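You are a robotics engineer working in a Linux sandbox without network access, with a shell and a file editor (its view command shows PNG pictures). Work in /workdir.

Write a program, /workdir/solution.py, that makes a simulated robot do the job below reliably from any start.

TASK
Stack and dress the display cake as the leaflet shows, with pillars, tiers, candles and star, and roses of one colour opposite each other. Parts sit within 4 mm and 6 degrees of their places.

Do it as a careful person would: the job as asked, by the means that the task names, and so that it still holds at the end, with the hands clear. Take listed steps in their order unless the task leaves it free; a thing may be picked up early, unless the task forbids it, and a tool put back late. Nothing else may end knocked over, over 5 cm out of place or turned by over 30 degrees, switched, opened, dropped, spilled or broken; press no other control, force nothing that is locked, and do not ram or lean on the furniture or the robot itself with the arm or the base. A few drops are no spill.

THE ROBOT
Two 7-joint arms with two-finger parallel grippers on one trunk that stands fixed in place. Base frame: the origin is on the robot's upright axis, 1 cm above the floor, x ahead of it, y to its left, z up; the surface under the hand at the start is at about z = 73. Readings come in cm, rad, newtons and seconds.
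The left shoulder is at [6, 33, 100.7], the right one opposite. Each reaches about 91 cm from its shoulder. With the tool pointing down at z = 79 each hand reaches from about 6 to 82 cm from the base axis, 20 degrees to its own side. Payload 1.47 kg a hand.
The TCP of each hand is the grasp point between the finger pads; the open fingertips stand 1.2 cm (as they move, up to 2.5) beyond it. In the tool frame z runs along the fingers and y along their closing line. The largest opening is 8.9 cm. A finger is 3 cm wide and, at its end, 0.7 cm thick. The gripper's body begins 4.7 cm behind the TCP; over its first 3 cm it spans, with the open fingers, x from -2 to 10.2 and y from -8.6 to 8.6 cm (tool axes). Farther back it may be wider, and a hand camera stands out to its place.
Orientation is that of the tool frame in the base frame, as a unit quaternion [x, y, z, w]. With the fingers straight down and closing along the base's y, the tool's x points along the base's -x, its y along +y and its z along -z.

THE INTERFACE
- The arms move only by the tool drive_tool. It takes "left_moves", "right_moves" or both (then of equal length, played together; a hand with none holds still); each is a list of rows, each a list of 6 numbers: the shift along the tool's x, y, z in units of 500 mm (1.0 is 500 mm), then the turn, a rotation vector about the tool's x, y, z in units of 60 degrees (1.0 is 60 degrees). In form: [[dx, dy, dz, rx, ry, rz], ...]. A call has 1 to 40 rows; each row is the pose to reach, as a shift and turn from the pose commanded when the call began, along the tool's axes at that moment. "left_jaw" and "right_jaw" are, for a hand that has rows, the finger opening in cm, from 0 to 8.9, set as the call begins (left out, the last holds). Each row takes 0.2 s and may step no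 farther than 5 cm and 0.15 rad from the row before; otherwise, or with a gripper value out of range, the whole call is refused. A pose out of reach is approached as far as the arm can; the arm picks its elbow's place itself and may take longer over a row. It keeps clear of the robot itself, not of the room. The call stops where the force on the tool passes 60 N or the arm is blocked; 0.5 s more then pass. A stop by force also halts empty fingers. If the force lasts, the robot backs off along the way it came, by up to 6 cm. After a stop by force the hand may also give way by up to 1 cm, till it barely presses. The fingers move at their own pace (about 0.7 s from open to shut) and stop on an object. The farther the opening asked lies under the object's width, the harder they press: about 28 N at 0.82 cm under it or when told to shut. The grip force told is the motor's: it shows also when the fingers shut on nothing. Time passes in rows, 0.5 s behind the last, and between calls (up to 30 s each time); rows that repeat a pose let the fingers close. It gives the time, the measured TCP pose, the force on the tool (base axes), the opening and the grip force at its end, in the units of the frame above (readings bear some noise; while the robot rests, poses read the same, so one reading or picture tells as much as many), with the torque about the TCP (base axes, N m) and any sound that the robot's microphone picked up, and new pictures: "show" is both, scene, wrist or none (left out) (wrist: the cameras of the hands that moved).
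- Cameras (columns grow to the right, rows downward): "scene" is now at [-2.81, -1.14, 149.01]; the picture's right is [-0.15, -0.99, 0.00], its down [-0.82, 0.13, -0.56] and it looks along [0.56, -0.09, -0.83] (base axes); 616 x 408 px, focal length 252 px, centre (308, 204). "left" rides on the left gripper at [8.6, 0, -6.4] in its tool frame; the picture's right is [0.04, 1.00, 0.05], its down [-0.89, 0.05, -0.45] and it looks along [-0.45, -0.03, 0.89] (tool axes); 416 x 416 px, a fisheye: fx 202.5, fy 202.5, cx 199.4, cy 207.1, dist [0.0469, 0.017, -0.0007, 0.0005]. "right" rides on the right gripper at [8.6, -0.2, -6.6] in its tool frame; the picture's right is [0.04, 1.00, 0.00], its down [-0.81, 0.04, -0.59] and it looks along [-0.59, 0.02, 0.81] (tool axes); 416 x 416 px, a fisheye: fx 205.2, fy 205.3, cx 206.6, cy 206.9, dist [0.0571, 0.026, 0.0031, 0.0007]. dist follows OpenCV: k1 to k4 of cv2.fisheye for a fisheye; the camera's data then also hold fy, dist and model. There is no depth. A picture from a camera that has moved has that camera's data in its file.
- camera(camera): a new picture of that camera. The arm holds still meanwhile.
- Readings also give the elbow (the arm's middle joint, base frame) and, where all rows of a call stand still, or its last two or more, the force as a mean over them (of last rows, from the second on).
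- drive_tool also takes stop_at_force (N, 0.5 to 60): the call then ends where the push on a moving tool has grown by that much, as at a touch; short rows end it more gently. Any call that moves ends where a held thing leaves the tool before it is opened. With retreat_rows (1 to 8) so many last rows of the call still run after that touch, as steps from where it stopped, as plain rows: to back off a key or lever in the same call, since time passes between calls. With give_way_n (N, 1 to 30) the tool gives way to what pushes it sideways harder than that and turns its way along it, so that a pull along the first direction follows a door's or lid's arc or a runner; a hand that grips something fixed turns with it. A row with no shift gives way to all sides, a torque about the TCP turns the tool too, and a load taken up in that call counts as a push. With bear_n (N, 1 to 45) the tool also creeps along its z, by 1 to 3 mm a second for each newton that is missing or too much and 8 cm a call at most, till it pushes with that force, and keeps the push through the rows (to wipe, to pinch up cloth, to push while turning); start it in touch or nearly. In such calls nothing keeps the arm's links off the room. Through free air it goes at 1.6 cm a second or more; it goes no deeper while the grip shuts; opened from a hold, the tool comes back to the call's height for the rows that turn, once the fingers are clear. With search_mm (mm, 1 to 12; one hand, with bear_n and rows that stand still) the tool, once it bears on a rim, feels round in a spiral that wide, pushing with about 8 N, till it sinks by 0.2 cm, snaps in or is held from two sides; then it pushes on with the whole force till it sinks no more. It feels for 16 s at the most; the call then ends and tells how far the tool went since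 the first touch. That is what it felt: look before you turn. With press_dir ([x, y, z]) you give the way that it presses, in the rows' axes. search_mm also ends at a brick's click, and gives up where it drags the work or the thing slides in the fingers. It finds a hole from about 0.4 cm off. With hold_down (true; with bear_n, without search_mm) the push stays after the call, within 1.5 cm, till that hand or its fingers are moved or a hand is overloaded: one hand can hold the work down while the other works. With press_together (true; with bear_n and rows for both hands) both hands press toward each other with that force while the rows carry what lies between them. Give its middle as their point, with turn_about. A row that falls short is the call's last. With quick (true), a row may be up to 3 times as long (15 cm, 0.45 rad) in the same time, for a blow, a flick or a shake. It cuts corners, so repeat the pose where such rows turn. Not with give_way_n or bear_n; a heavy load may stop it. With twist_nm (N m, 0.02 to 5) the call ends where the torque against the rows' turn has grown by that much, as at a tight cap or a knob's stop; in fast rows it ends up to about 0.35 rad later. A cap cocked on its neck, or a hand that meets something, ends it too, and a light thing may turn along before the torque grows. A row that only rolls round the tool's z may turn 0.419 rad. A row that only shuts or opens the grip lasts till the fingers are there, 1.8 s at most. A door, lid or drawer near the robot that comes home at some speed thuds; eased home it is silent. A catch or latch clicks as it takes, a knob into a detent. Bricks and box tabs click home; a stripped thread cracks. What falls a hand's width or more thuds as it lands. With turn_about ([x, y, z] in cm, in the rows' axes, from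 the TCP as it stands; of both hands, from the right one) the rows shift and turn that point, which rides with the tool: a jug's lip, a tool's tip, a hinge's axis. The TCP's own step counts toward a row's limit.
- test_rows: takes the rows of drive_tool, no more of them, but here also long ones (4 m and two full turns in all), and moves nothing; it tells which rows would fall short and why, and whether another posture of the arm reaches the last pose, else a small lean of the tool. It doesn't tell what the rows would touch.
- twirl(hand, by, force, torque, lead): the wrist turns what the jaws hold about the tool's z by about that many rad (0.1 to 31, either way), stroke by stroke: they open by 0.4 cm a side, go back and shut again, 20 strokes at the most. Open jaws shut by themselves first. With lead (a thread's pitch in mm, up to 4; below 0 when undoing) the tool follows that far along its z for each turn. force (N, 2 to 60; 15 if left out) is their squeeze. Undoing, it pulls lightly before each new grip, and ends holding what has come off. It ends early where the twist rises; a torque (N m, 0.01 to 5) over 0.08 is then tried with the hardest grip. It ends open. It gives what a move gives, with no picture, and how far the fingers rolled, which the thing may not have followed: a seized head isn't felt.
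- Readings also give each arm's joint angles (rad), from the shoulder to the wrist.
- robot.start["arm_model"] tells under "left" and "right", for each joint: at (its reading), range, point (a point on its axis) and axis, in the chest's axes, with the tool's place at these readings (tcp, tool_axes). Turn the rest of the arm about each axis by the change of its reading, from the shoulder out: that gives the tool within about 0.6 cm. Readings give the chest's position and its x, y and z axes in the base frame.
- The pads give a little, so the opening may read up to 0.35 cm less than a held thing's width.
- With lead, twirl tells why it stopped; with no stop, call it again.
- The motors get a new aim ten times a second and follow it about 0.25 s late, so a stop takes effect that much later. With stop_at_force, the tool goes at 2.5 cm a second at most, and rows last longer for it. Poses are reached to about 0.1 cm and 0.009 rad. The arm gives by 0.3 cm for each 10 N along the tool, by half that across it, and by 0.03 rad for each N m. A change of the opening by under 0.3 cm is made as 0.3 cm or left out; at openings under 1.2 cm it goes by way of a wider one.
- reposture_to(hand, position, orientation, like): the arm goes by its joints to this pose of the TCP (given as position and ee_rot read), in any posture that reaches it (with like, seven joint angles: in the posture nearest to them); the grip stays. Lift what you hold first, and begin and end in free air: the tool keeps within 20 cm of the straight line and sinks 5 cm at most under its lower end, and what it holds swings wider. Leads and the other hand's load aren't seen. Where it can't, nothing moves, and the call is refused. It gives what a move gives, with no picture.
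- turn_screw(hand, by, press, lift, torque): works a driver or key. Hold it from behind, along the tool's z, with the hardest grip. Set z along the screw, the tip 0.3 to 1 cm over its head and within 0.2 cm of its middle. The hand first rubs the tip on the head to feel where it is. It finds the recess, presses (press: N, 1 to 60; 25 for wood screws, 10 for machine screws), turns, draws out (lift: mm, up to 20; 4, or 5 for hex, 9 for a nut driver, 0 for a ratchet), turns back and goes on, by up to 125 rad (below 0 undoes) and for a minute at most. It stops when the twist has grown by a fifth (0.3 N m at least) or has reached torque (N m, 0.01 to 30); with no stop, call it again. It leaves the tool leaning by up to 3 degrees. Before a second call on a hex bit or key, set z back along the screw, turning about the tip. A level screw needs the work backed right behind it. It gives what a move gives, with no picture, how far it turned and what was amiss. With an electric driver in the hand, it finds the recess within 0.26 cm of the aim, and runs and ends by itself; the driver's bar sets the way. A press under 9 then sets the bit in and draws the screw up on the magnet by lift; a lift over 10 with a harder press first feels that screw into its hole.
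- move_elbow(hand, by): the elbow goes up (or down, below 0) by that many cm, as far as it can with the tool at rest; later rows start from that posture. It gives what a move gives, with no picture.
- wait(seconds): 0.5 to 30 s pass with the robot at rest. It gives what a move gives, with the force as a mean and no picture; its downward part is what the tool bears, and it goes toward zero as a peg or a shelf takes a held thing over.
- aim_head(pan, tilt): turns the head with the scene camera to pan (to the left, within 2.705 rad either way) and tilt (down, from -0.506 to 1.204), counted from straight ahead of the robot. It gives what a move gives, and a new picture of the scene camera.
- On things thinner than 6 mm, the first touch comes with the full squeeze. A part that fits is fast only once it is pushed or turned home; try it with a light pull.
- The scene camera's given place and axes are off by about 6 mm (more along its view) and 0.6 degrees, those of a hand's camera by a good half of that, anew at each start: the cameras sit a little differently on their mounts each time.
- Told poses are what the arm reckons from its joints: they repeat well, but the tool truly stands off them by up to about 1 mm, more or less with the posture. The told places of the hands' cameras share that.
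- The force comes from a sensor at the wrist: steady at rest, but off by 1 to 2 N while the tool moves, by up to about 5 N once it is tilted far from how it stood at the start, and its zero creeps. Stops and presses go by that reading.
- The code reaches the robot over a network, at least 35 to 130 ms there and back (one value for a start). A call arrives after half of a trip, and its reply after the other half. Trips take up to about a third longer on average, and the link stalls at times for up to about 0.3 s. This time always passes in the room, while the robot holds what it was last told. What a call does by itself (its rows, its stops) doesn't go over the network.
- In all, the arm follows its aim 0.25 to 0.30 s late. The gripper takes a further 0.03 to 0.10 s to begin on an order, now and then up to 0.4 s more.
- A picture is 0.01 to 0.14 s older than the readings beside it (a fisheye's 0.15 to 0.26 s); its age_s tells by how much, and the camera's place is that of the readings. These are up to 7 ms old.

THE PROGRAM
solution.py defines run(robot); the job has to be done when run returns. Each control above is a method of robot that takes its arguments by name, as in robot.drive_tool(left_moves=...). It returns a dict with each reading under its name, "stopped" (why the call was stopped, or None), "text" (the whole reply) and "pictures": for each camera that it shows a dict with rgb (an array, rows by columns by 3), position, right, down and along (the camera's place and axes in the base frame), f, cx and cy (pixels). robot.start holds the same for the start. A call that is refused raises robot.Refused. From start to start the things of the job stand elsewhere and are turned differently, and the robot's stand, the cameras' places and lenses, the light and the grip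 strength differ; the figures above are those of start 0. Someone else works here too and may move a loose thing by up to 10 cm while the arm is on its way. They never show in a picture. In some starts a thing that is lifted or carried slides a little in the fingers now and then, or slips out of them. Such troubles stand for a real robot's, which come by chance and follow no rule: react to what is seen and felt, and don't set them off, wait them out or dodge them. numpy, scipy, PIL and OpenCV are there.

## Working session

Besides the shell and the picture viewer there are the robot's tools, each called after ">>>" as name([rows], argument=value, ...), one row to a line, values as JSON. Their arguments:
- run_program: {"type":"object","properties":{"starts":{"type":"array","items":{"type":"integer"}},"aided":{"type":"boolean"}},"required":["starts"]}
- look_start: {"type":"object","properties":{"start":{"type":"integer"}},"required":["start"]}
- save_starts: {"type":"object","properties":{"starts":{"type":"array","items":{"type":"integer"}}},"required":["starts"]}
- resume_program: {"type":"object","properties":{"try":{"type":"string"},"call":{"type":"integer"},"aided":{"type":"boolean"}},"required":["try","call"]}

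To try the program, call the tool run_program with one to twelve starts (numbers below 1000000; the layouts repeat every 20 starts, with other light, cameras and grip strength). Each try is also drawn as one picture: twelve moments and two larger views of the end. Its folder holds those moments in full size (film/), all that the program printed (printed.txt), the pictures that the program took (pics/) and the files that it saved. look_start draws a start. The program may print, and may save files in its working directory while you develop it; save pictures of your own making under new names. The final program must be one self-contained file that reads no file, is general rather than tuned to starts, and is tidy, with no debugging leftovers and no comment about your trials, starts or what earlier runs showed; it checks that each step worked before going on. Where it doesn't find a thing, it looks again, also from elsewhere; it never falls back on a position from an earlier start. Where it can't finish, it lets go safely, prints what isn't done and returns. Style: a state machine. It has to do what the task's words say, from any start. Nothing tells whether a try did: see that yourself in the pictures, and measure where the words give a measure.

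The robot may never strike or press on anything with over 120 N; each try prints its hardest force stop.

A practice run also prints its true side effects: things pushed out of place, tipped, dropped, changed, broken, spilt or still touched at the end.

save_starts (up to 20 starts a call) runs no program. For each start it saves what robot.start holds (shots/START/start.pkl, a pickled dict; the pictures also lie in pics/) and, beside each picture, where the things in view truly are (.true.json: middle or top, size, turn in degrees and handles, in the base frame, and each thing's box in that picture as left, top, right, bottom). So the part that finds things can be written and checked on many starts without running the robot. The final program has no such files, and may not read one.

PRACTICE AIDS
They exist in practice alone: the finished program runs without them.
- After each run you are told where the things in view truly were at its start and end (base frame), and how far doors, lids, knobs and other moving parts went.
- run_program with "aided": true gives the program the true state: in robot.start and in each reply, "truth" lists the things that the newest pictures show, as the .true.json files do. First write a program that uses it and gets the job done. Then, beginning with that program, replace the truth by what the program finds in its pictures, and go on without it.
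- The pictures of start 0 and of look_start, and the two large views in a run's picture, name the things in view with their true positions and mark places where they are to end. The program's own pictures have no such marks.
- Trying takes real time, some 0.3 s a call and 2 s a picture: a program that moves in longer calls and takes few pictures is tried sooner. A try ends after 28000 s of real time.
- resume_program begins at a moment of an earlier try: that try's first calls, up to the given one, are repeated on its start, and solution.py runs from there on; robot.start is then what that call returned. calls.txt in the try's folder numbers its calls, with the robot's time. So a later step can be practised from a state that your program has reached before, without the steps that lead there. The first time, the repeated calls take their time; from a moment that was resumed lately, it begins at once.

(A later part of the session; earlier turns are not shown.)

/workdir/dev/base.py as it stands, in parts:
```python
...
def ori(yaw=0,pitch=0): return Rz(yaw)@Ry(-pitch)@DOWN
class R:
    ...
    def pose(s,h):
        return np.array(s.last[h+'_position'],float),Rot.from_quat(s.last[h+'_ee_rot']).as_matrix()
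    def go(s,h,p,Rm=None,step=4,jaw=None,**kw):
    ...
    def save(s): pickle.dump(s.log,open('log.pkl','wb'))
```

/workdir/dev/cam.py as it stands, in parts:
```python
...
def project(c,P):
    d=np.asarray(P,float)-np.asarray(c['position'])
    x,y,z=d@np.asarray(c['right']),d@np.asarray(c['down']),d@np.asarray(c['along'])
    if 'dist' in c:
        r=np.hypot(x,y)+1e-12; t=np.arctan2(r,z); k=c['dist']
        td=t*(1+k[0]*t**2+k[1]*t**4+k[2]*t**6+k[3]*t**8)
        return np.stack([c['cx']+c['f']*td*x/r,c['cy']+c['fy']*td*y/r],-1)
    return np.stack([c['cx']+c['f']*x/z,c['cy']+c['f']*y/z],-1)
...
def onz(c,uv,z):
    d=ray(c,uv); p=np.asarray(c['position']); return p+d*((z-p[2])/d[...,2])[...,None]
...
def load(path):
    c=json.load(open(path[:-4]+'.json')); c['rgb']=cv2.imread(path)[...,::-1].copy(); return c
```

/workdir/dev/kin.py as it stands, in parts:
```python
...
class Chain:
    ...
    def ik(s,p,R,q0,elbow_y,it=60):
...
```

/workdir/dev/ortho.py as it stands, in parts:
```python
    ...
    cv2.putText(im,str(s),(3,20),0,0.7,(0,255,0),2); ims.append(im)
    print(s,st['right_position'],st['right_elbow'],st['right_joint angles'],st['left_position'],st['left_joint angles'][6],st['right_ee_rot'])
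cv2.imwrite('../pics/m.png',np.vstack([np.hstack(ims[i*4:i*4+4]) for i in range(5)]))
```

```bash
cd /workdir/dev; cat > t2.py <<'E'
from cam import *
def dots(c):
    g=c['rgb'].astype(np.float32).mean(2)
    bg=cv2.morphologyEx(g,cv2.MORPH_CLOSE,cv2.getStructuringElement(cv2.MORPH_ELLIPSE,(25,25)))
    n,lab,stt,cen=cv2.connectedComponentsWithStats(((g<0.6*bg)&(bg>130)).astype(np.uint8))
    return [(cen[i],stt[i,4]) for i in range(1,n) if 4<stt[i,4]<400 and stt[i,4]>0.55*stt[i,2]*stt[i,3]]
for f,z,c0,R in(('019_right',80.8,(55.7,-5.3),8.5),('021_right',80.8,(55.7,-5.3),8.5),('041_left',79.3,(39.9,19.1),5),('050_left',79.3,(39.9,19.1),5),('035_right',77.9,(37.7,-2.3),2)):
    c=load(f'../runs/003_start0/pics/{f}.png'); print(f)
    for uv,a in dots(c):
        p=onz(c,uv,z); d=p[:2]-c0
        if np.hypot(*d)<R:
            J=np.stack([onz(c,uv+e,z)[:2]-p[:2] for e in np.eye(2)])
            print(np.round(d,2),round(np.hypot(*d),2),round(np.degrees(np.arctan2(d[1],d[0])),1),'dia',round(2*np.sqrt(a*abs(np.linalg.det(J))/np.pi),2))
E
python3 t2.py; cd ..; cat dev/base.py dev/kin.py > solution.py; cat >> solution.py <<'E'
def run(robot):
    r=R(robot); ch={h:Chain(robot.start,h) for h in('left','right')}
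    def jump(h,p,Rm):
        q,e=ch[h].ik(np.array(p,float),Rm,r.last[h+'_joint angles'],-29 if h=='right' else 34)
        t=r.last['clock']
        try:
            r.last=robot.reposture_to(hand=h,position=list(map(float,p)),orientation=Rot.from_matrix(Rm).as_quat().tolist(),like=q[0].tolist())
        except robot.Refused as ex: print('REF',ex); return
        print('jump',h,p,np.round(e,2),'dt',round(r.last['clock']-t,1),r.last[h+'_position'],r.last['stopped'],np.round(q[0],2),np.round(np.array(r.last[h+'_joint angles'])-q[0],2))
    def pic(c,tag):
        r.last=robot.wait(seconds=0.5); x=robot.camera(camera=c); r.log.append((tag,c,dict(r.last),x['pictures'][c],x.get('truth')))
    jump('left',[38,28,105],ori(0,0)); print(r.last['text'])
    jump('right',[45,-15,100],ori(0,0))
    C=np.array([55.7,-5.3,80.8])
    for yaw,pit,dz,dx in((0,0,12,0),(0,0,5,-2),(0,20,7,0),(-45,0,6,0),(-90,0,6,0),(-90,-20,8,0),(-135,0,8,0),(-180,0,6,0),(-180,-25,10,0)):
        Rm=ori(yaw,pit); jump('right',C+[dx,0,dz],Rm); pic('right','cal')
    jump('right',[45,-20,103],ori(0,0))
    jump('left',[50,5,100],ori(0,0))
    for yaw,pit,dz,dx in((0,0,12,0),(0,0,5,-2),(0,20,7,0),(45,0,6,0),(90,0,6,0),(90,-20,8,0),(135,0,8,0),(170,0,6,0),(170,-25,10,0)):
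        Rm=ori(yaw,pit); jump('left',C+[dx,0,dz],Rm); pic('left','cal')
    jump('left',[45,15,105],ori(170,0))
    jump('left',[40,10,104],ori(-90,0))
    jump('left',[40,3,104],ori(-90,62))
    for yaw in (0,-90,-180,-270):
        jump('right',[40,-20,92],ori(yaw,0)); pic('left','grip'); pic('scene','grip')
        r.go('right',[40,-20,92],jaw=1.5);r.go('right',[40,-20,92]); pic('left','grip')
        r.go('right',[40,-14,98]); pic('left','grip')
        r.go('right',[40,-20,98],jaw=8.9)
    jump('right',[40,-20,98],ori(0,0))
    def show(p,z,yaw,op,cl,name):
        jump('right',[p[0],p[1],z+12],ori(yaw,0)); r.go('right',[p[0],p[1],z+7],jaw=op); pic('right',name+'_pre')
        r.go('right',[p[0],p[1],z+3.5],step=1); pic('right',name+'_pre')
        r.go('right',[p[0],p[1],z],step=1); pic('right',name+'_at')
        r.go('right',[p[0],p[1],z],jaw=cl); pic('right',name+'_closed')
        r.go('right',[p[0],p[1],z+1],step=.5); r.go('right',[p[0],p[1],z+2],step=.5)
        r.go('right',[p[0],p[1],z+14],step=1); pic('right',name+'_held')
        jump('right',[40,-7,103],ori(0,0)); pic('left',name+'_side'); pic('right',name+'_held')
        print([t for t in r.log[-1][4] if t['centre'][2]>85])
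        jump('right',[p[0],p[1],z+12],ori(yaw,0)); r.go('right',[p[0],p[1],z-0.2],step=1,stop_at_force=5); print(r.last['text'].split('\n')[0])
        r.go('right',r.pose('right')[0],jaw=op); r.go('right',[p[0],p[1],z+12],step=2)
    show((41.6,-10.3),77.6,-10,4.5,2.0,'rose')
    show((37.7,-2.3),77.6,0,7.5,4.6,'top')
    show((56.6,-20.9),82.3,-10,2.5,0,'candle')
    show((63.7,-25.0),82.0,-120,2.5,0,'star')
    jump('right',[40,-20,104],ori(0,0))
    r.save()
E
```

```text
019_right
[-6.41 -2.84] 7.01 -156.1 dia 0.54
[-4.28  1.63] 4.58 159.2 dia 1.04
[-3.03  6.43] 7.1 115.2 dia 0.53
[-1.61 -4.09] 4.4 -111.5 dia 1.04
[1.45 4.31] 4.55 71.4 dia 1.04
[ 2.86 -6.23] 6.86 -65.3 dia 0.51
[ 4.13 -1.45] 4.38 -19.3 dia 1.05
[6.21 3.01] 6.9 25.9 dia 0.51
021_right
[-6.35 -2.81] 6.94 -156.1 dia 0.58
[-4.23  1.67] 4.55 158.4 dia 1.09
[-2.93  6.5 ] 7.13 114.3 dia 0.55
[-1.55 -4.11] 4.39 -110.7 dia 1.09
[1.6  4.36] 4.65 69.9 dia 1.1
[6.46 3.07] 7.15 25.4 dia 0.6
041_left
[-4.42 -1.25] 4.59 -164.2 dia 0.52
[-1.48  4.09] 4.34 109.9 dia 0.56
[-0.63 -0.07] 0.63 -173.5 dia 0.59
[ 0.92 -4.21] 4.31 -77.7 dia 0.51
[3.86 1.12] 4.02 16.2 dia 0.53
050_left
[-4.57 -1.21] 4.72 -165.2 dia 0.48
[-1.61  4.13] 4.43 111.3 dia 0.51
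[ 0.82 -4.19] 4.27 -78.9 dia 0.49
[3.77 1.16] 3.94 17.1 dia 0.47
035_right
[0.08 0.07] 0.11 44.6 dia 0.57
```

>>> run_program(starts=[0], aided=true)

```text
start 0: the program ran to its end; ended at 255 s after 223 calls; force stops 0; side effects: none; picture: runs/004_start0/film.png
truly, at the start (base frame, cm): bottom cake tier middle [55.7, -5.3, 76.9], turned -65.0 degrees; cake pillar middle [55.7, 24.0, 78.6], turned -153.0 degrees; cake pillar middle [61.9, 25.0, 78.6], turned 179.0 degrees; cake pillar middle [56.6, 17.8, 78.6], turned -95.0 degrees; cake pillar middle [62.9, 18.7, 78.6], turned 89.0 degrees; yellow sugar rose middle [42.9, -27.1, 75.0], turned -172.0 degrees; red sugar rose middle [41.6, -10.3, 75.0], turned -150.0 degrees; yellow sugar rose middle [59.3, -34.9, 75.0], turned -92.0 degrees; red sugar rose middle [38.7, -34.6, 75.0], turned 40.0 degrees; middle cake tier middle [39.9, 19.1, 77.6], turned -164.0 degrees; top cake tier middle [37.7, -2.3, 75.5], turned 32.0 degrees; cake candle middle [56.6, -20.9, 78.3], turned -70.0 degrees; cake candle middle [57.5, -26.1, 78.3], turned 109.0 degrees; cake candle middle [62.8, -19.8, 78.3], turned -161.0 degrees; cake candle middle [64.6, -30.2, 78.3], turned -38.0 degrees; star topper middle [63.7, -25.0, 78.4], turned -120.0 degrees
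truly, at the end (base frame, cm): bottom cake tier middle [55.7, -5.3, 76.9], turned -65.0 degrees; cake pillar middle [55.7, 24.0, 78.6], turned -153.0 degrees; cake pillar middle [61.9, 25.0, 78.6], turned 179.0 degrees; cake pillar middle [56.6, 17.8, 78.6], turned -95.0 degrees; cake pillar middle [62.9, 18.7, 78.6], turned 89.0 degrees; yellow sugar rose middle [42.9, -27.1, 75.0], turned -172.0 degrees; red sugar rose middle [41.6, -10.4, 75.0], turned -150.0 degrees; yellow sugar rose middle [59.3, -34.9, 75.0], turned -92.0 degrees; red sugar rose middle [38.7, -34.6, 75.0], turned 40.0 degrees; middle cake tier middle [39.9, 19.1, 77.6], turned -164.0 degrees; top cake tier middle [37.7, -2.3, 75.5], turned 31.0 degrees; cake candle middle [56.6, -20.8, 78.3], turned -72.0 degrees; cake candle middle [57.5, -26.1, 78.3], turned 109.0 degrees; cake candle middle [62.8, -19.8, 78.3], turned -161.0 degrees; cake candle middle [65.0, -30.1, 78.3], turned -35.0 degrees; star topper middle [63.7, -28.9, 77.1], turned -179.0 degrees
.76, -25.02, 93.96] None [ 0.32  0.41 -0.22  1.59  0.09  1.15 -0.97] [ 0.01  0.   -0.01 -0.    0.    0.   -0.  ]
right [ 63.7 -25.   89. ] -> [63.68, -25.0, 89.17] [0.866, 0.501, 0.0, 0.001] None [0.5, -0.4, 0.7] 2.52 0.0 [0.316, 0.452, -0.213, 1.67, 0.106, 1.03, -0.979]
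right [ 63.7 -25.   85.5] -> [63.69, -25.01, 85.45] [0.866, 0.501, -0.001, 0.0] None [0.1, -0.2, 0.4] 2.52 0.0 [0.309, 0.499, -0.201, 1.709, 0.117, 0.946, -0.986]
right [ 63.7 -25.   82. ] -> [63.74, -24.99, 81.98] [0.866, 0.501, -0.001, 0.0] None [-0.4, 0.0, 0.1] 2.52 0.1 [0.3, 0.552, -0.188, 1.735, 0.127, 0.867, -0.993]
right [ 63.7 -25.   82. ] -> [63.73, -24.99, 82.0] [0.866, 0.501, -0.001, 0.0] None [-0.1, 0.4, 0.1] 0.65 27.8 [0.3, 0.552, -0.188, 1.735, 0.127, 0.867, -0.993]
right [ 63.7 -25.   83. ] -> [63.67, -25.0, 82.98] [0.866, 0.501, -0.001, 0.0] None [0.3, 0.0, 0.1] 0.65 27.9 [0.302, 0.534, -0.19, 1.731, 0.122, 0.888, -0.99]
right [ 63.7 -25.   84. ] -> [63.68, -25.01, 84.0] [0.866, 0.501, -0.001, 0.0] None [0.0, -0.1, 0.1] 0.65 27.7 [0.302, 0.518, -0.192, 1.723, 0.117, 0.911, -0.986]
right [ 63.7 -25.   96. ] -> [63.71, -24.99, 96.06] [0.866, 0.501, 0.0, 0.001] None [-0.1, 0.0, 0.1] 0.65 28.0 [0.297, 0.393, -0.194, 1.553, 0.077, 1.204, -0.96]
jump right [40, -7, 103] [0.] dt 2.8 [40.0, -7.0, 102.99] None [-0.16 -0.24  0.74  2.04  0.17  1.28 -2.63] [ 0.06  0.01 -0.06  0.   -0.02 -0.    0.01]
[{'name': 'star topper', 'centre': [39.9, -7.1, 98.7], 'size': [4.8, 1.3, 8.3], 'yaw': 0.0, 'tilt': 5, 'foot_top_z': [94.4, 103.1]}]
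jump right [63.7, -25.0, 94.0] [0.] dt 2.7 [63.74, -25.01, 93.98] None [ 0.32  0.41 -0.22  1.59  0.09  1.15 -0.97] [-0.    0.    0.   -0.01 -0.    0.    0.  ]
right [ 63.7 -25.   81.8] -> [63.68, -24.98, 84.19] [0.866, 0.499, -0.001, 0.0] stopped in row 12 (right hand): the force on the tool changed by as much as was asked; the commanded pose now lies on the row's line, as far along as the tool got [-0.2, 0.3, 1.3] 0.65 27.5 [0.293, 0.517, -0.183, 1.719, 0.113, 0.92, -0.981]
clock: 249.5
right [ 63.68 -24.98  84.19] -> [63.67, -24.98, 84.18] [0.866, 0.5, -0.002, -0.001] None [0.2, 0.0, 0.7] 2.48 0.0 [0.293, 0.517, -0.183, 1.717, 0.113, 0.92, -0.981]
right [ 63.7 -25.   94. ] -> [63.64, -25.0, 94.0] [0.866, 0.499, 0.001, -0.001] None [0.2, -0.3, 0.1] 2.48 0.0 [0.291, 0.401, -0.187, 1.597, 0.08, 1.148, -0.96]
jump right [40, -20, 104] [0.] dt 3.1 [39.95, -20.02, 103.98] None [-0.2  -0.45  0.47  2.21  0.2   1.34 -2.97] [ 0.06  0.01 -0.05  0.   -0.02 -0.01  0.02]
```

```bash
cd /workdir; grep -E "^(jump|REF|\[\{)" runs/004_start0/printed.txt | cut -c1-190 | sed 's/  */ /g' | awk 'NR<8 || NR>20' | head -32; grep -E "stopped" runs/004_start0/printed.txt | cut -c1-330; cd dev; cat > show.py <<'E'
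import sys,pickle,cv2,numpy as np,re
# show.py run regex cols scale [crop]
L=pickle.load(open(f'/workdir/runs/{sys.argv[1]}/log.pkl','rb')); cols=int(sys.argv[3]); sc=float(sys.argv[4]); ims=[]
for i,e in enumerate(L):
    tag,c,p=e[0],e[1],e[3]
    if re.search(sys.argv[2],f'{i} {tag} {c}'):
        im=p['rgb'][...,::-1]
        if c!='scene': im=im[::-1,::-1]
        if len(sys.argv)>5:
            x0,y0,x1,y1=map(int,sys.argv[5].split(',')); im=im[y0:y1,x0:x1]
        im=cv2.resize(im,None,fx=sc,fy=sc,interpolation=cv2.INTER_CUBIC); cv2.putText(im,f'{i} {tag} {c}',(3,14),0,0.5,(0,255,0),1); ims.append(im)
H=max(i.shape[0] for i in ims);W=max(i.shape[1] for i in ims)
ims=[cv2.copyMakeBorder(i,0,H-i.shape[0],0,W-i.shape[1],0) for i in ims]
while len(ims)%cols: ims.append(ims[0]*0)
cv2.imwrite('/workdir/pics/m.png',np.vstack([np.hstack(ims[i:i+cols]) for i in range(0,len(ims),cols)]))
E
python3 show.py 004_start0 'grip left' 4 1.0; cp ../pics/m.png ../pics/m2.png; python3 show.py 004_start0 '_' 7 1.25 100,80,310,330
```

```text
jump left [38, 28, 105] [0.] dt 1.9 [37.96, 28.01, 104.98] None [ 0.11 -0.53 0.03 2.29 0.02 1.38 -3. ] [-0.01 -0. 0.01 0. 0. -0. -0.01]
jump right [45, -15, 100] [0.] dt 2.5 [45.0, -15.01, 100.03] None [-0.34 -0.21 0.72 2.11 0.15 1.19 -2.83] [ 0.06 0.01 -0.05 -0. -0.02 0. 0.01]
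jump right [55.7 -5.3 92.8] [0.] dt 1.6 [55.7, -5.3, 92.77] None [ 0.1 0.4 0.48 1.68 -0.2 1.11 -2.5 ] [-0.01 -0. 0.01 0. -0. -0. 0. ]
jump right [53.7 -5.3 85.8] [0.] dt 1.1 [53.67, -5.27, 85.76] None [ 0.09 0.43 0.48 1.85 -0.25 0.92 -2.45] [ 0. -0. -0. 0. 0. -0.01 -0. ]
jump right [55.7 -5.3 87.8] [0.] dt 1.3 [55.7, -5.37, 87.77] None [ 0.15 0.29 0.42 2.07 -0.56 0.57 -2.18] [ 0.03 -0. -0.03 0. 0.02 -0. -0.01]
jump right [55.7 -5.3 86.8] [0.] dt 1.5 [55.72, -5.28, 86.8] None [ 0.09 0.48 0.49 1.76 -0.26 0.97 -1.67] [ 0. 0. -0. -0. 0. 0. -0.]
jump right [55.7 -5.3 86.8] [0.] dt 1.8 [55.71, -5.35, 86.82] None [ 0.09 0.48 0.49 1.76 -0.26 0.97 -0.89] [ 0.01 -0. -0.01 0. 0.01 -0. -0. ]
jump left [55.7 -5.3 86.8] [0.57] dt 1.7 [55.71, -5.3, 86.76] None [-0.16 1.34 1.59 1.4 -1.35 1.62 1.07] [ 0.03 -0.07 -0.09 -0.04 0.09 -0.05 -0.03]
jump left [55.7 -5.3 90.8] [0.] dt 1.6 [55.66, -5.29, 90.74] None [-0.27 0.78 1.24 1.8 -1.26 1. 1.27] [ 0.03 -0.05 -0.05 0. 0.05 -0.04 -0.02]
jump left [45, 15, 105] [0.] dt 3.2 [45.01, 14.95, 105.02] None [-2.45 0.17 2.91 1.98 -0.04 1.33 0.29] [ 0.16 0.01 -0.15 -0.01 -0.03 0.01 0.02]
jump left [40, 10, 104] [0.] dt 3.0 [39.95, 9.97, 103.98] None [-2.53 0.23 3.13 2.07 -0. 1.3 2.17] [ 0.32 0.01 -0.29 0. -0.07 0. 0.07]
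jump left [40, 3, 104] [0.] dt 2.3 [40.04, 3.05, 103.96] None [-2.86 0.32 3.19 2.46 1.3 1.06 1.16] [ 0.29 0.01 -0.26 0.01 -0.05 -0.08 0.02]
jump right [40, -20, 92] [0.] dt 1.3 [39.96, -20.01, 92.02] None [-0.22 -0.35 0.56 2.48 0.22 0.97 -2.96] [ 0. -0. -0. 0. -0. 0. -0.]
jump right [40, -20, 92] [0.] dt 2.5 [39.99, -20.03, 92.03] None [-0.22 -0.35 0.56 2.48 0.22 0.97 -1.39] [-0.01 -0. 0.01 0. 0. 0. -0. ]
jump right [40, -20, 92] [0.] dt 2.7 [40.02, -19.99, 91.98] None [-0.22 -0.35 0.56 2.48 0.22 0.97 0.18] [-0.02 -0. 0.01 -0. 0. 0. 0. ]
jump right [40, -20, 92] [0.] dt 2.6 [40.03, -20.05, 92.01] None [-0.22 -0.35 0.56 2.48 0.22 0.97 1.75] [ 0.01 0. -0.01 0. -0. -0. 0. ]
jump right [40, -20, 98] [0.] dt 6.1 [40.02, -19.99, 98.01] None [-0.2 -0.42 0.5 2.36 0.21 1.16 -2.97] [ 0.08 0.02 -0.07 -0. -0.03 -0.01 0.03]
jump right [41.6, -10.3, 89.6] [0.] dt 1.4 [41.55, -10.33, 89.67] None [-0.39 -0.11 0.95 2.33 0.12 0.88 -2.49] [ 0.06 0.01 -0.06 -0. -0.01 0. 0.01]
jump right [40, -7, 103] [0.] dt 1.3 [39.97, -7.03, 102.99] None [-0.16 -0.24 0.74 2.04 0.17 1.28 -2.63] [ 0.05 0.01 -0.04 -0. -0.02 0. 0.02]
[{'name': 'red sugar rose', 'centre': [39.9, -7.0, 100.4], 'size': [2.9, 2.9, 3.9], 'yaw': -140.0, 'tilt': 0, 'foot_top_z': [98.5, 102.4]}]
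jump right [41.6, -10.3, 89.6] [0.] dt 1.3 [41.63, -10.26, 89.59] None [-0.39 -0.11 0.95 2.33 0.12 0.88 -2.49] [ 0.04 0.01 -0.04 -0. -0.01 0. 0.01]
REF it found no way there; nothing moved
REF it found no way there; nothing moved
[{'name': 'top cake tier', 'centre': [37.8, -2.3, 89.4], 'size': [5.9, 5.9, 4.8], 'yaw': 31.0, 'tilt': 0, 'foot_top_z': [86.9, 91.8]}]
REF it found no way there; nothing moved
jump right [56.6, -20.9, 94.3] [0.] dt 2.4 [56.63, -20.98, 94.28] None [ 0.54 0.2 -0.33 1.88 0.07 1.08 -2.78] [-0.05 -0. 0.06 -0.01 -0.01 0. 0. ]
jump right [40, -7, 103] [0.] dt 2.0 [40.03, -7.01, 103.0] None [-0.16 -0.24 0.74 2.04 0.17 1.28 -2.63] [ 0.05 0.01 -0.05 -0. -0.02 -0. 0.02]
[{'name': 'cake candle', 'centre': [40.0, -7.0, 98.9], 'size': [1.4, 1.4, 8.8], 'yaw': -62.0, 'tilt': 0, 'foot_top_z': [94.5, 103.4]}]
jump right [56.6, -20.9, 94.3] [0.] dt 2.1 [56.6, -20.98, 94.32] None [ 0.54 0.2 -0.33 1.88 0.07 1.08 -2.78] [-0.05 -0. 0.05 -0. -0.01 0. 0.01]
jump right [63.7, -25.0, 94.0] [0.] dt 2.9 [63.76, -25.02, 93.96] None [ 0.32 0.41 -0.22 1.59 0.09 1.15 -0.97] [ 0.01 0. -0.01 -0. 0. 0. -0. ]
jump right [40, -7, 103] [0.] dt 2.8 [40.0, -7.0, 102.99] None [-0.16 -0.24 0.74 2.04 0.17 1.28 -2.63] [ 0.06 0.01 -0.06 0. -0.02 -0. 0.01]
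[{'name': 'star topper', 'centre': [39.9, -7.1, 98.7], 'size': [4.8, 1.3, 8.3], 'yaw': 0.0, 'tilt': 5, 'foot_top_z': [94.4, 103.1]}]
right [ 41.6 -10.3  77.4] -> [41.58, -10.31, 77.61] [0.089, 0.996, -0.001, 0.0] stopped in row 13 (right hand): the force on the tool changed by as much as was asked; the commanded pose now lies on the row's line, as far along as the tool got [0.3, -0.1, 1.0] 2.89 22.1 [-0.225, 0.29, 0.763, 2.412, -0.387, 0.553, -2.112]
right [37.7 -2.3 77.4] -> [37.66, -2.28, 77.73] [0.089, 0.996, -0.001, 0.001] stopped in row 15 (right hand): the force on the tool changed by as much as was asked; the commanded pose now lies on the row's line, as far along as the tool got [-0.1, 0.0, 0.9] 5.24 16.3 [-0.087, 0.379, 0.834, 2.33, -0.503, 0.611, -1.829]
right [ 56.6 -20.9  82.1] -> [56.64, -20.78, 82.39] [0.086, 0.996, -0.001, -0.001] stopped in row 13 (right hand): the force on the tool changed by as much as was asked; the commanded pose now lies on the row's line, as far along as the tool got [-0.2, -0.4, 1.2] 0.92 27.8 [0.45, 0.367, -0.225, 2.014, 0.113, 0.777, -2.81]
right [ 63.7 -25.   81.8] -> [63.68, -24.98, 84.19] [0.866, 0.499, -0.001, 0.0] stopped in row 12 (right hand): the force on the tool changed by as much as was asked; the commanded pose now lies on the row's line, as far along as the tool got [-0.2, 0.3, 1.3] 0.65 27.5 [0.293, 0.517, -0.183, 1.719, 0.113, 0.92, -0.981]
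```

View /workdir/pics/m.png

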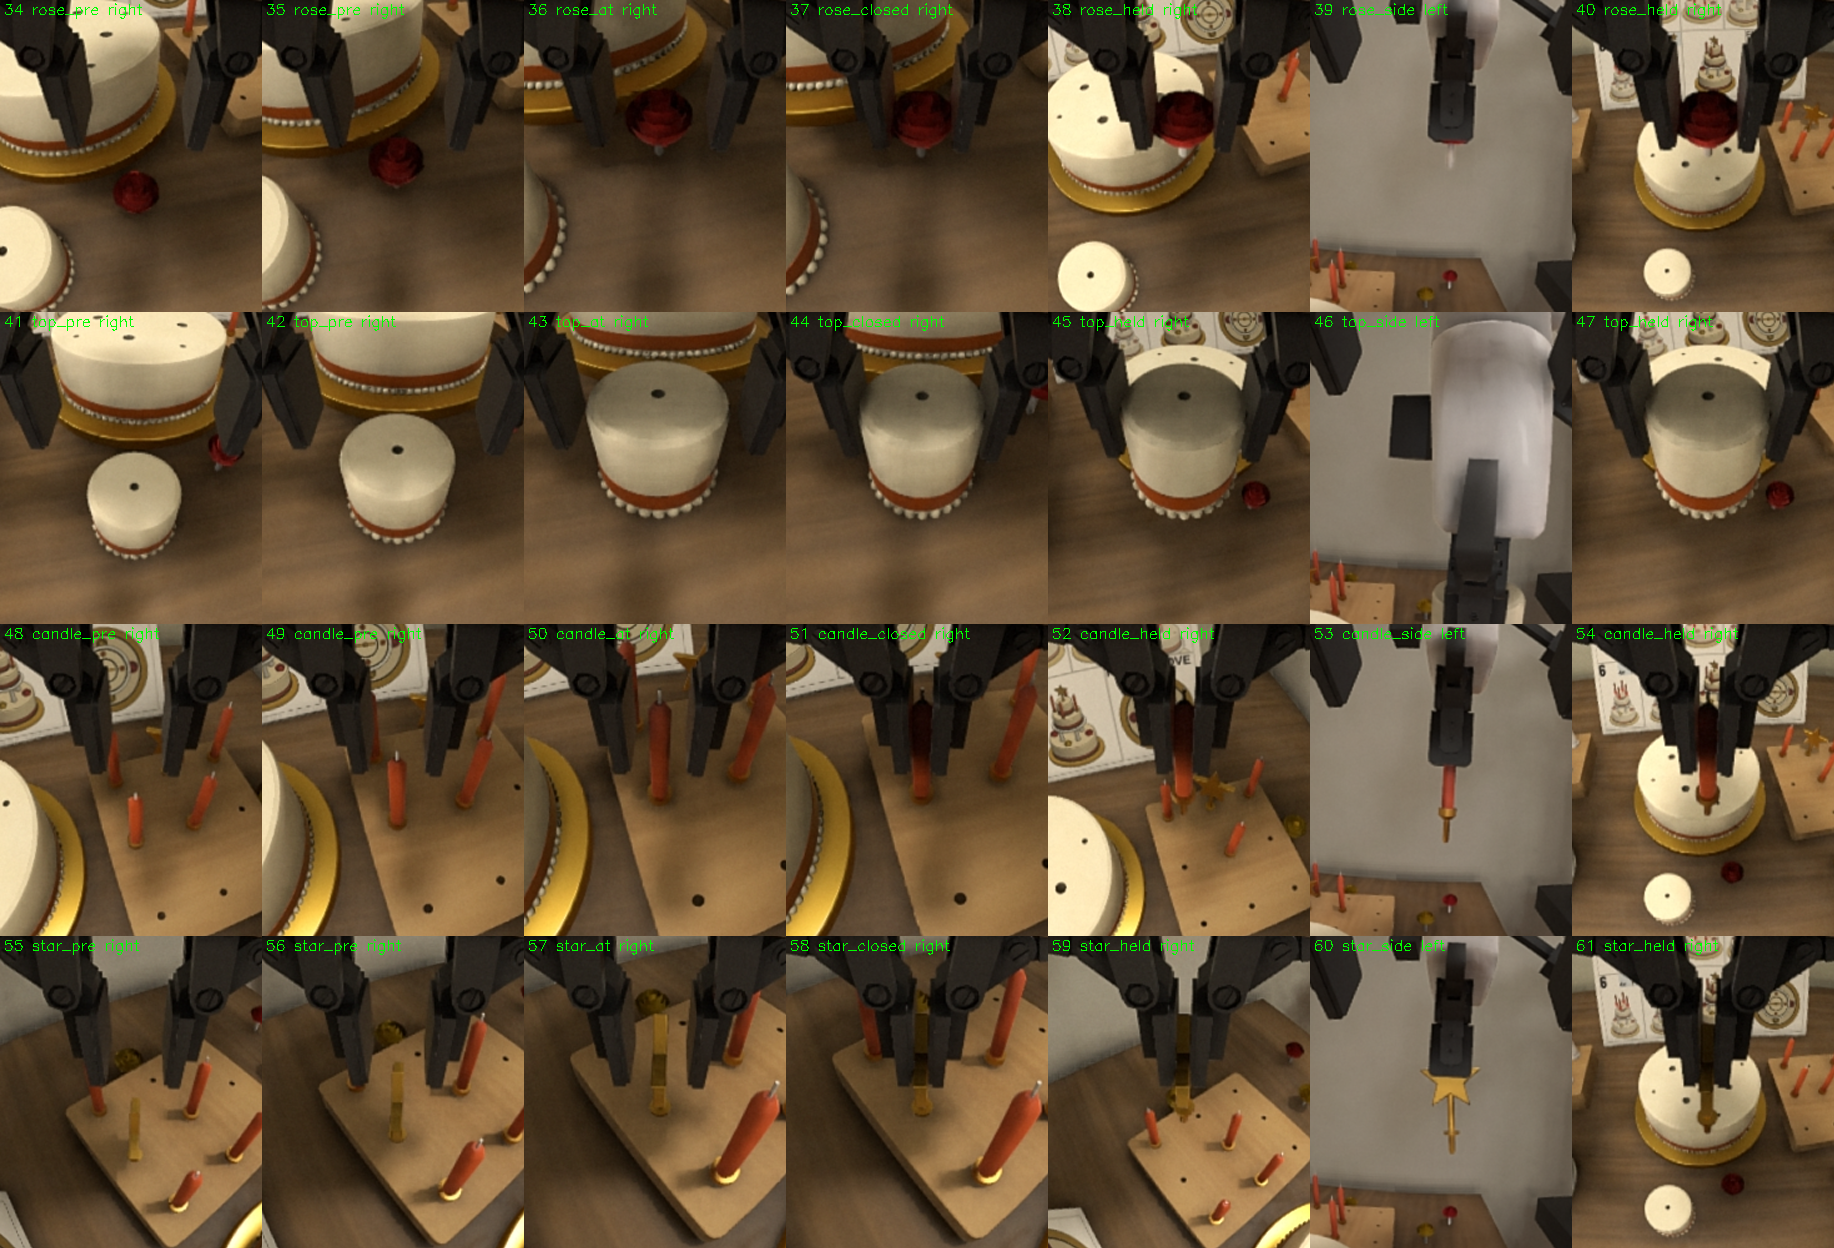

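View /workdir/pics/m2.png

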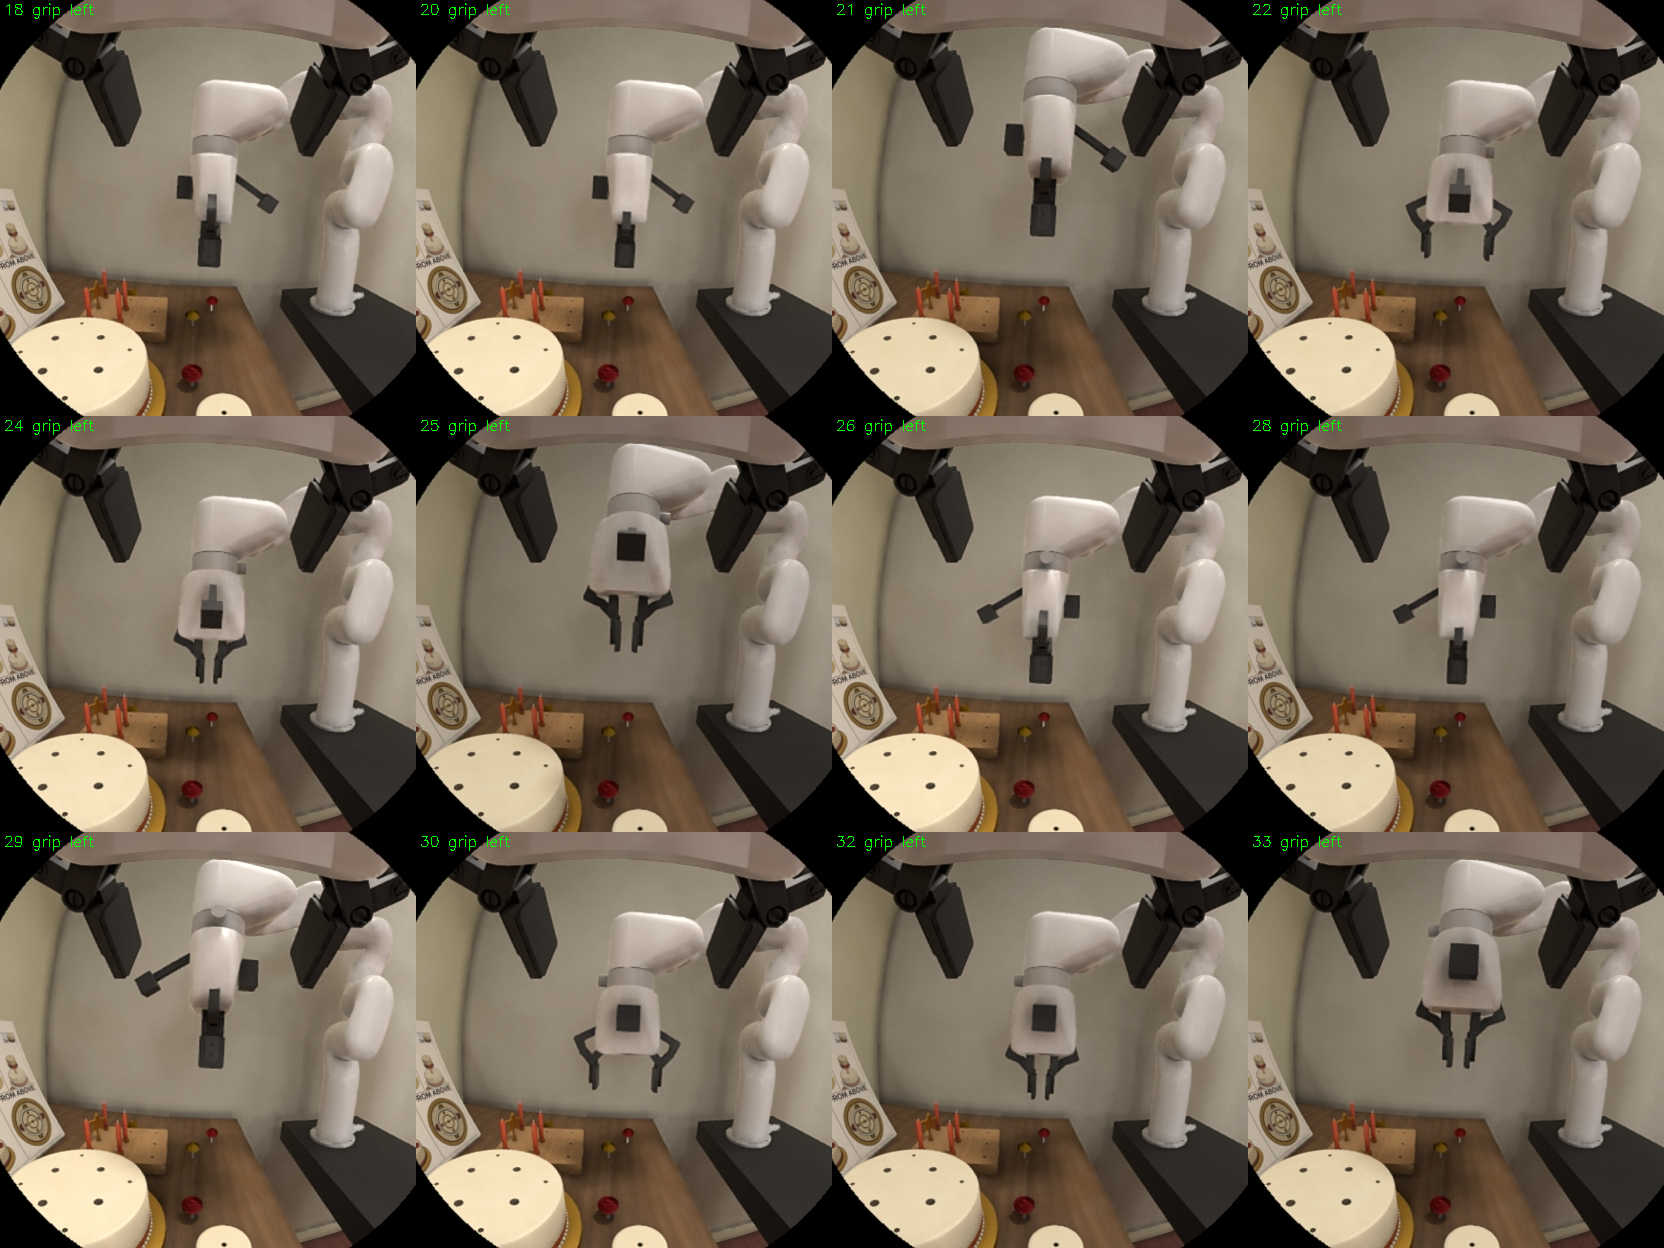

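```bash
cd /workdir/dev; cat > t3.py <<'E'
from cam import *; from kin import *
from scipy.optimize import least_squares
from scipy.ndimage import map_coordinates, gaussian_filter1d
import sys
L=pickle.load(open('../runs/004_start0/log.pkl','rb'))
def holes(x):
    cx,cy,z,yaw,r1,r2=x
    a=yaw+np.arange(8)*np.pi/4; r=np.array([r1,r2]*4)
    return np.stack([cx+r*np.cos(a),cy+r*np.sin(a),z+0*a],1)
def find(c,P,rad):
    g=(c['rgb'].astype(float)/255).mean(2)
    P=P.copy(); a=np.linspace(0,2*np.pi,32,endpoint=False); U=np.stack([np.cos(a),np.sin(a),0*a],1)
    o=np.arange(-1,1.001,.04); X,Y=np.meshgrid(o,o); G=np.stack([X,Y,0*X],-1)
    uv=project(c,P+G); v=map_coordinates(g,[uv[...,1],uv[...,0]],order=1)
    bg=np.percentile(v,75); m=v<0.65*bg
    if m.sum()<20 or m[0].any() or m[-1].any() or m[:,0].any() or m[:,-1].any(): return None
    P+=G[m].mean(0)
    for it in range(3):
        rr=np.arange(rad-.22,rad+.22,.01)
        uv=project(c,P+U[:,None]*rr[:,None]); v=map_coordinates(g,[uv[...,1],uv[...,0]],order=3)
        d=np.maximum(np.gradient(v,axis=1),0)**3; e=(d*rr).sum(1)/d.sum(1)
        s=np.linalg.lstsq(np.c_[U[:,:2],a*0+1],e,rcond=None)[0]; P[:2]+=s[:2]
    return project(c,P),s[2]
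def fix(c,x):
    M=np.stack([c['right'],c['down'],c['along']],1); M2=M@Rot.from_rotvec(x[3:6]).as_matrix()
    d=dict(c); d['position']=c['position']+M@x[:3]; d['right'],d['down'],d['along']=M2.T
    if len(x)>6: d['f']=c['f']*(1+x[6]); d['fy']=c['fy']*(1+x[6]); d['cx']=c['cx']+x[7]; d['cy']=c['cy']+x[8]
    return d
out={}
for h in ('right','left'):
    x0=np.array([55.7,-5.3,80.8,np.radians(-65),7,4.45]); obs=[]
    for tag,cn,rd,c,_ in L:
        if tag=='cal' and cn==h:
            f=[(i,find(c,P,[.27,.52][i%2])) for i,P in enumerate(holes(x0))]; f=[(i,u) for i,u in f if u is not None]
            obs.append((c,[i for i,u in f],np.array([u[0] for i,u in f])))
            Rt=Rot.from_quat(rd[h+'_ee_rot']).as_matrix(); M=np.stack([c['right'],c['down'],c['along']],1)
            print(len(f),np.round([u[1] for i,u in f][:3],2),np.round(Rt.T@(c['position']-rd[h+'_position']),3),np.round(Rot.from_matrix(Rt.T@M).as_rotvec(),4))
    for n in (9,6):
        def res(x): return np.concatenate([(project(fix(c,x[6:]),holes(x[:6])[i])-uv).ravel() for c,i,uv in obs])
        s=least_squares(res,np.r_[x0,np.zeros(n)])
        sd=np.sqrt(np.diag(np.linalg.inv(s.jac.T@s.jac)))*s.fun.std()
        print(h,n,'rms',s.fun.std().round(3),np.round(s.x,3),np.round(sd,3))
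    out[h]=s.x[6:]
    for c,i,uv in obs: print(np.round((onz(fix(c,s.x[6:]),uv,s.x[2])-holes(s.x[:6])[i]).mean(0)[:2],3),end='')
    print()
pickle.dump(out,open('cal0.pkl','wb'))
E
python3 t3.py
```

```text
8 [0.25 0.53 0.24] [ 8.477 -0.294 -6.568] [-0.4929 -0.4807  1.4713]
7 [0.53 0.26 0.54] [ 8.477 -0.294 -6.568] [-0.4928 -0.481   1.4713]
8 [0.27 0.53 0.25] [ 8.485 -0.282 -6.585] [-0.494 -0.48   1.473]
8 [0.25 0.55 0.27] [ 8.463 -0.312 -6.594] [-0.4939 -0.4797  1.4733]
6 [0.25 0.54 0.28] [ 8.509 -0.26  -6.576] [-0.495  -0.4806  1.4727]
7 [0.26 0.54 0.28] [ 8.482 -0.309 -6.586] [-0.4951 -0.4805  1.4731]
8 [0.26 0.54 0.28] [ 8.474 -0.314 -6.588] [-0.4932 -0.4786  1.4734]
7 [0.28 0.55 0.28] [ 8.489 -0.304 -6.611] [-0.4941 -0.4784  1.4723]
8 [0.26 0.54 0.28] [ 8.495 -0.326 -6.593] [-0.4946 -0.4786  1.4725]
right 9 rms 0.135 [ 5.5694e+01 -5.1960e+00  8.0802e+01 -1.1400e+00  6.9810e+00  4.4870e+00
 -4.1000e-02 -9.0000e-03  1.5400e-01  1.6000e-02 -7.0000e-03  3.0000e-03
 -3.0000e-03 -1.4650e+00 -3.2930e+00] [0.002 0.002 0.015 0.001 0.01  0.007 0.01  0.021 0.029 0.004 0.003 0.001
 0.002 0.571 0.934]
right 6 rms 0.145 [ 5.5693e+01 -5.1970e+00  8.0824e+01 -1.1400e+00  6.9640e+00  4.4770e+00
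 -3.7000e-02  3.9000e-02  1.0900e-01  2.0000e-03 -0.0000e+00  3.0000e-03] [0.002 0.002 0.015 0.001 0.01  0.006 0.01  0.016 0.014 0.001 0.001 0.001]
[-0.001 -0.007][-0.008  0.005][-0.003  0.011][-0.01  -0.026][0.02 0.  ][0.011 0.001][-0.006  0.012][-0.001 -0.002][0.001 0.003]
8 [0.25 0.52 0.24] [ 8.71  0.1  -6.3 ] [-0.3344 -0.3953  1.4932]
7 [0.54 0.25 0.53] [ 8.707  0.075 -6.307] [-0.3347 -0.3959  1.4915]
7 [0.53 0.25 0.52] [ 8.711  0.109 -6.306] [-0.3343 -0.3958  1.4927]
8 [0.28 0.54 0.25] [ 8.7    0.106 -6.316] [-0.3345 -0.3965  1.4931]
7 [0.28 0.55 0.26] [ 8.701  0.101 -6.352] [-0.3345 -0.395   1.4926]
8 [0.27 0.54 0.26] [ 8.695  0.069 -6.303] [-0.3354 -0.3954  1.4935]
8 [0.27 0.53 0.27] [ 8.731  0.082 -6.303] [-0.3356 -0.3956  1.4924]
8 [0.27 0.55 0.28] [ 8.713  0.062 -6.327] [-0.3355 -0.3936  1.4933]
8 [0.25 0.52 0.26] [ 8.72   0.093 -6.336] [-0.3342 -0.3951  1.4925]
left 9 rms 0.105 [ 5.5721e+01 -5.2400e+00  8.0869e+01 -1.1400e+00  6.9070e+00  4.4400e+00
 -1.1000e-01  4.6000e-02  2.3200e-01 -4.0000e-03  2.0000e-03  2.0000e-03
  3.0000e-03 -2.2200e-01 -1.3940e+00] [0.001 0.001 0.011 0.001 0.007 0.005 0.007 0.014 0.021 0.003 0.002 0.001
 0.001 0.441 0.603]
left 6 rms 0.113 [ 5.5721e+01 -5.2390e+00  8.0883e+01 -1.1400e+00  6.9030e+00  4.4370e+00
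 -1.1000e-01  7.2000e-02  2.6700e-01 -1.0000e-02  3.0000e-03  2.0000e-03] [0.002 0.001 0.011 0.001 0.007 0.005 0.007 0.013 0.011 0.    0.    0.001]
[-0.003 -0.004][-0.004 -0.004][-0.006  0.001][0.011 0.001][-0.004  0.02 ][ 0.007 -0.   ][ 0.001 -0.015][-0.001  0.007][-0.002 -0.012]
```

```bash
cd /workdir/dev; cat > rect.py <<'E'
from cam import *; from kin import *
cal=pickle.load(open('cal0.pkl','rb'))
def fix(c,x):
    M=np.stack([c['right'],c['down'],c['along']],1); M2=M@Rot.from_rotvec(x[3:6]).as_matrix()
    d=dict(c); d['position']=c['position']+M@x[:3]; d['right'],d['down'],d['along']=M2.T
    return d
def rect(c,o,u,v,ur,vr,k,grid=1,gam=0.7):
    U,V=np.meshgrid(np.arange(*ur,1/k),np.arange(*vr,1/k))
    uv=project(c,np.array(o)+U[...,None]*np.array(u)+V[...,None]*np.array(v)).astype(np.float32)
    im=cv2.remap(c['rgb'][...,::-1].copy(),uv[...,0],uv[...,1],cv2.INTER_CUBIC)
    im=(255*(im/255)**gam).astype(np.uint8); ov=im.copy()
    for a in np.arange(np.ceil(ur[0]/grid)*grid,ur[1],grid):
        x=int(round((a-ur[0])*k)); cv2.line(ov,(x,0),(x,9999),(255,80,0),1); cv2.putText(im,f'{a:g}',(x+1,10),0,0.35,(0,0,200),1)
    for a in np.arange(np.ceil(vr[0]/grid)*grid,vr[1],grid):
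        y=int(round((a-vr[0])*k)); cv2.line(ov,(0,y),(9999,y),(255,80,0),1); cv2.putText(im,f'{a:g}',(1,y-1),0,0.35,(0,0,200),1)
    return cv2.addWeighted(im,.72,ov,.28,0)
def hs(ims):
    H=max(i.shape[0] for i in ims); return np.hstack([cv2.copyMakeBorder(i,0,H-i.shape[0],0,4,0) for i in ims])
def vs(ims):
    W=max(i.shape[1] for i in ims); return np.vstack([cv2.copyMakeBorder(i,0,4,0,W-i.shape[1],0) for i in ims])
if __name__=='__main__':
    L=pickle.load(open('../runs/004_start0/log.pkl','rb'))
    def g(i,ur,vr,k,dy=0,grid=1):
        c=fix(L[i][3],cal['left']); return rect(c,np.array(L[i][2]['right_position'])+[0,dy,0],[-1,0,0],[0,0,-1],ur,vr,k,grid)
    a=hs([g(21,(-8,16),(-30,4),20,0,2),g(25,(-10,10),(-30,4),20,0,2),g(22,(-10,10),(-30,4),20,0,2),g(33,(-7,7),(-9,4),40,1)])
    b=hs([g(39,(-3,3),(-2,9.5),70),g(53,(-3,3),(-2,9.5),70),g(60,(-3.5,3.5),(-2,9.5),70)])
    cv2.imwrite('../pics/m.png',vs([a,b]))
E
python3 rect.py; python3 - <<'E'
import pickle
L=pickle.load(open('/workdir/runs/004_start0/log.pkl','rb'))
for i in (57,58,59,60,61): print(L[i][2]['clock'],[ (t['centre'],t['tilt'],t['yaw']) for t in L[i][4] if 'star' in t['name']])
print(L[60][2].keys())
E
```

```text
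227.5 [([63.7, -25.0, 78.4], 0, -120.0)]
229.9 [([63.7, -25.0, 78.4], 0, -120.0)]
236.7 [([63.7, -25.0, 92.4], 0, -120.0)]
240.6 [([39.9, -7.1, 98.7], 5, 0.0)]
241.8 [([39.9, -7.1, 98.7], 5, 0.0)]
dict_keys(['stopped', 'text', 'clock', 'left_position', 'left_ee_rot', 'left_contact_force', 'left_mean force', 'left_moment', 'left_finger_gap', 'left_finger_force', 'left_joint angles', 'left_elbow', 'right_position', 'right_ee_rot', 'right_contact_force', 'right_mean force', 'right_moment', 'right_finger_gap', 'right_finger_force', 'right_joint angles', 'right_elbow', 'chest position', 'chest axes', 'head pan, tilt', 'truth', 'pictures'])
```

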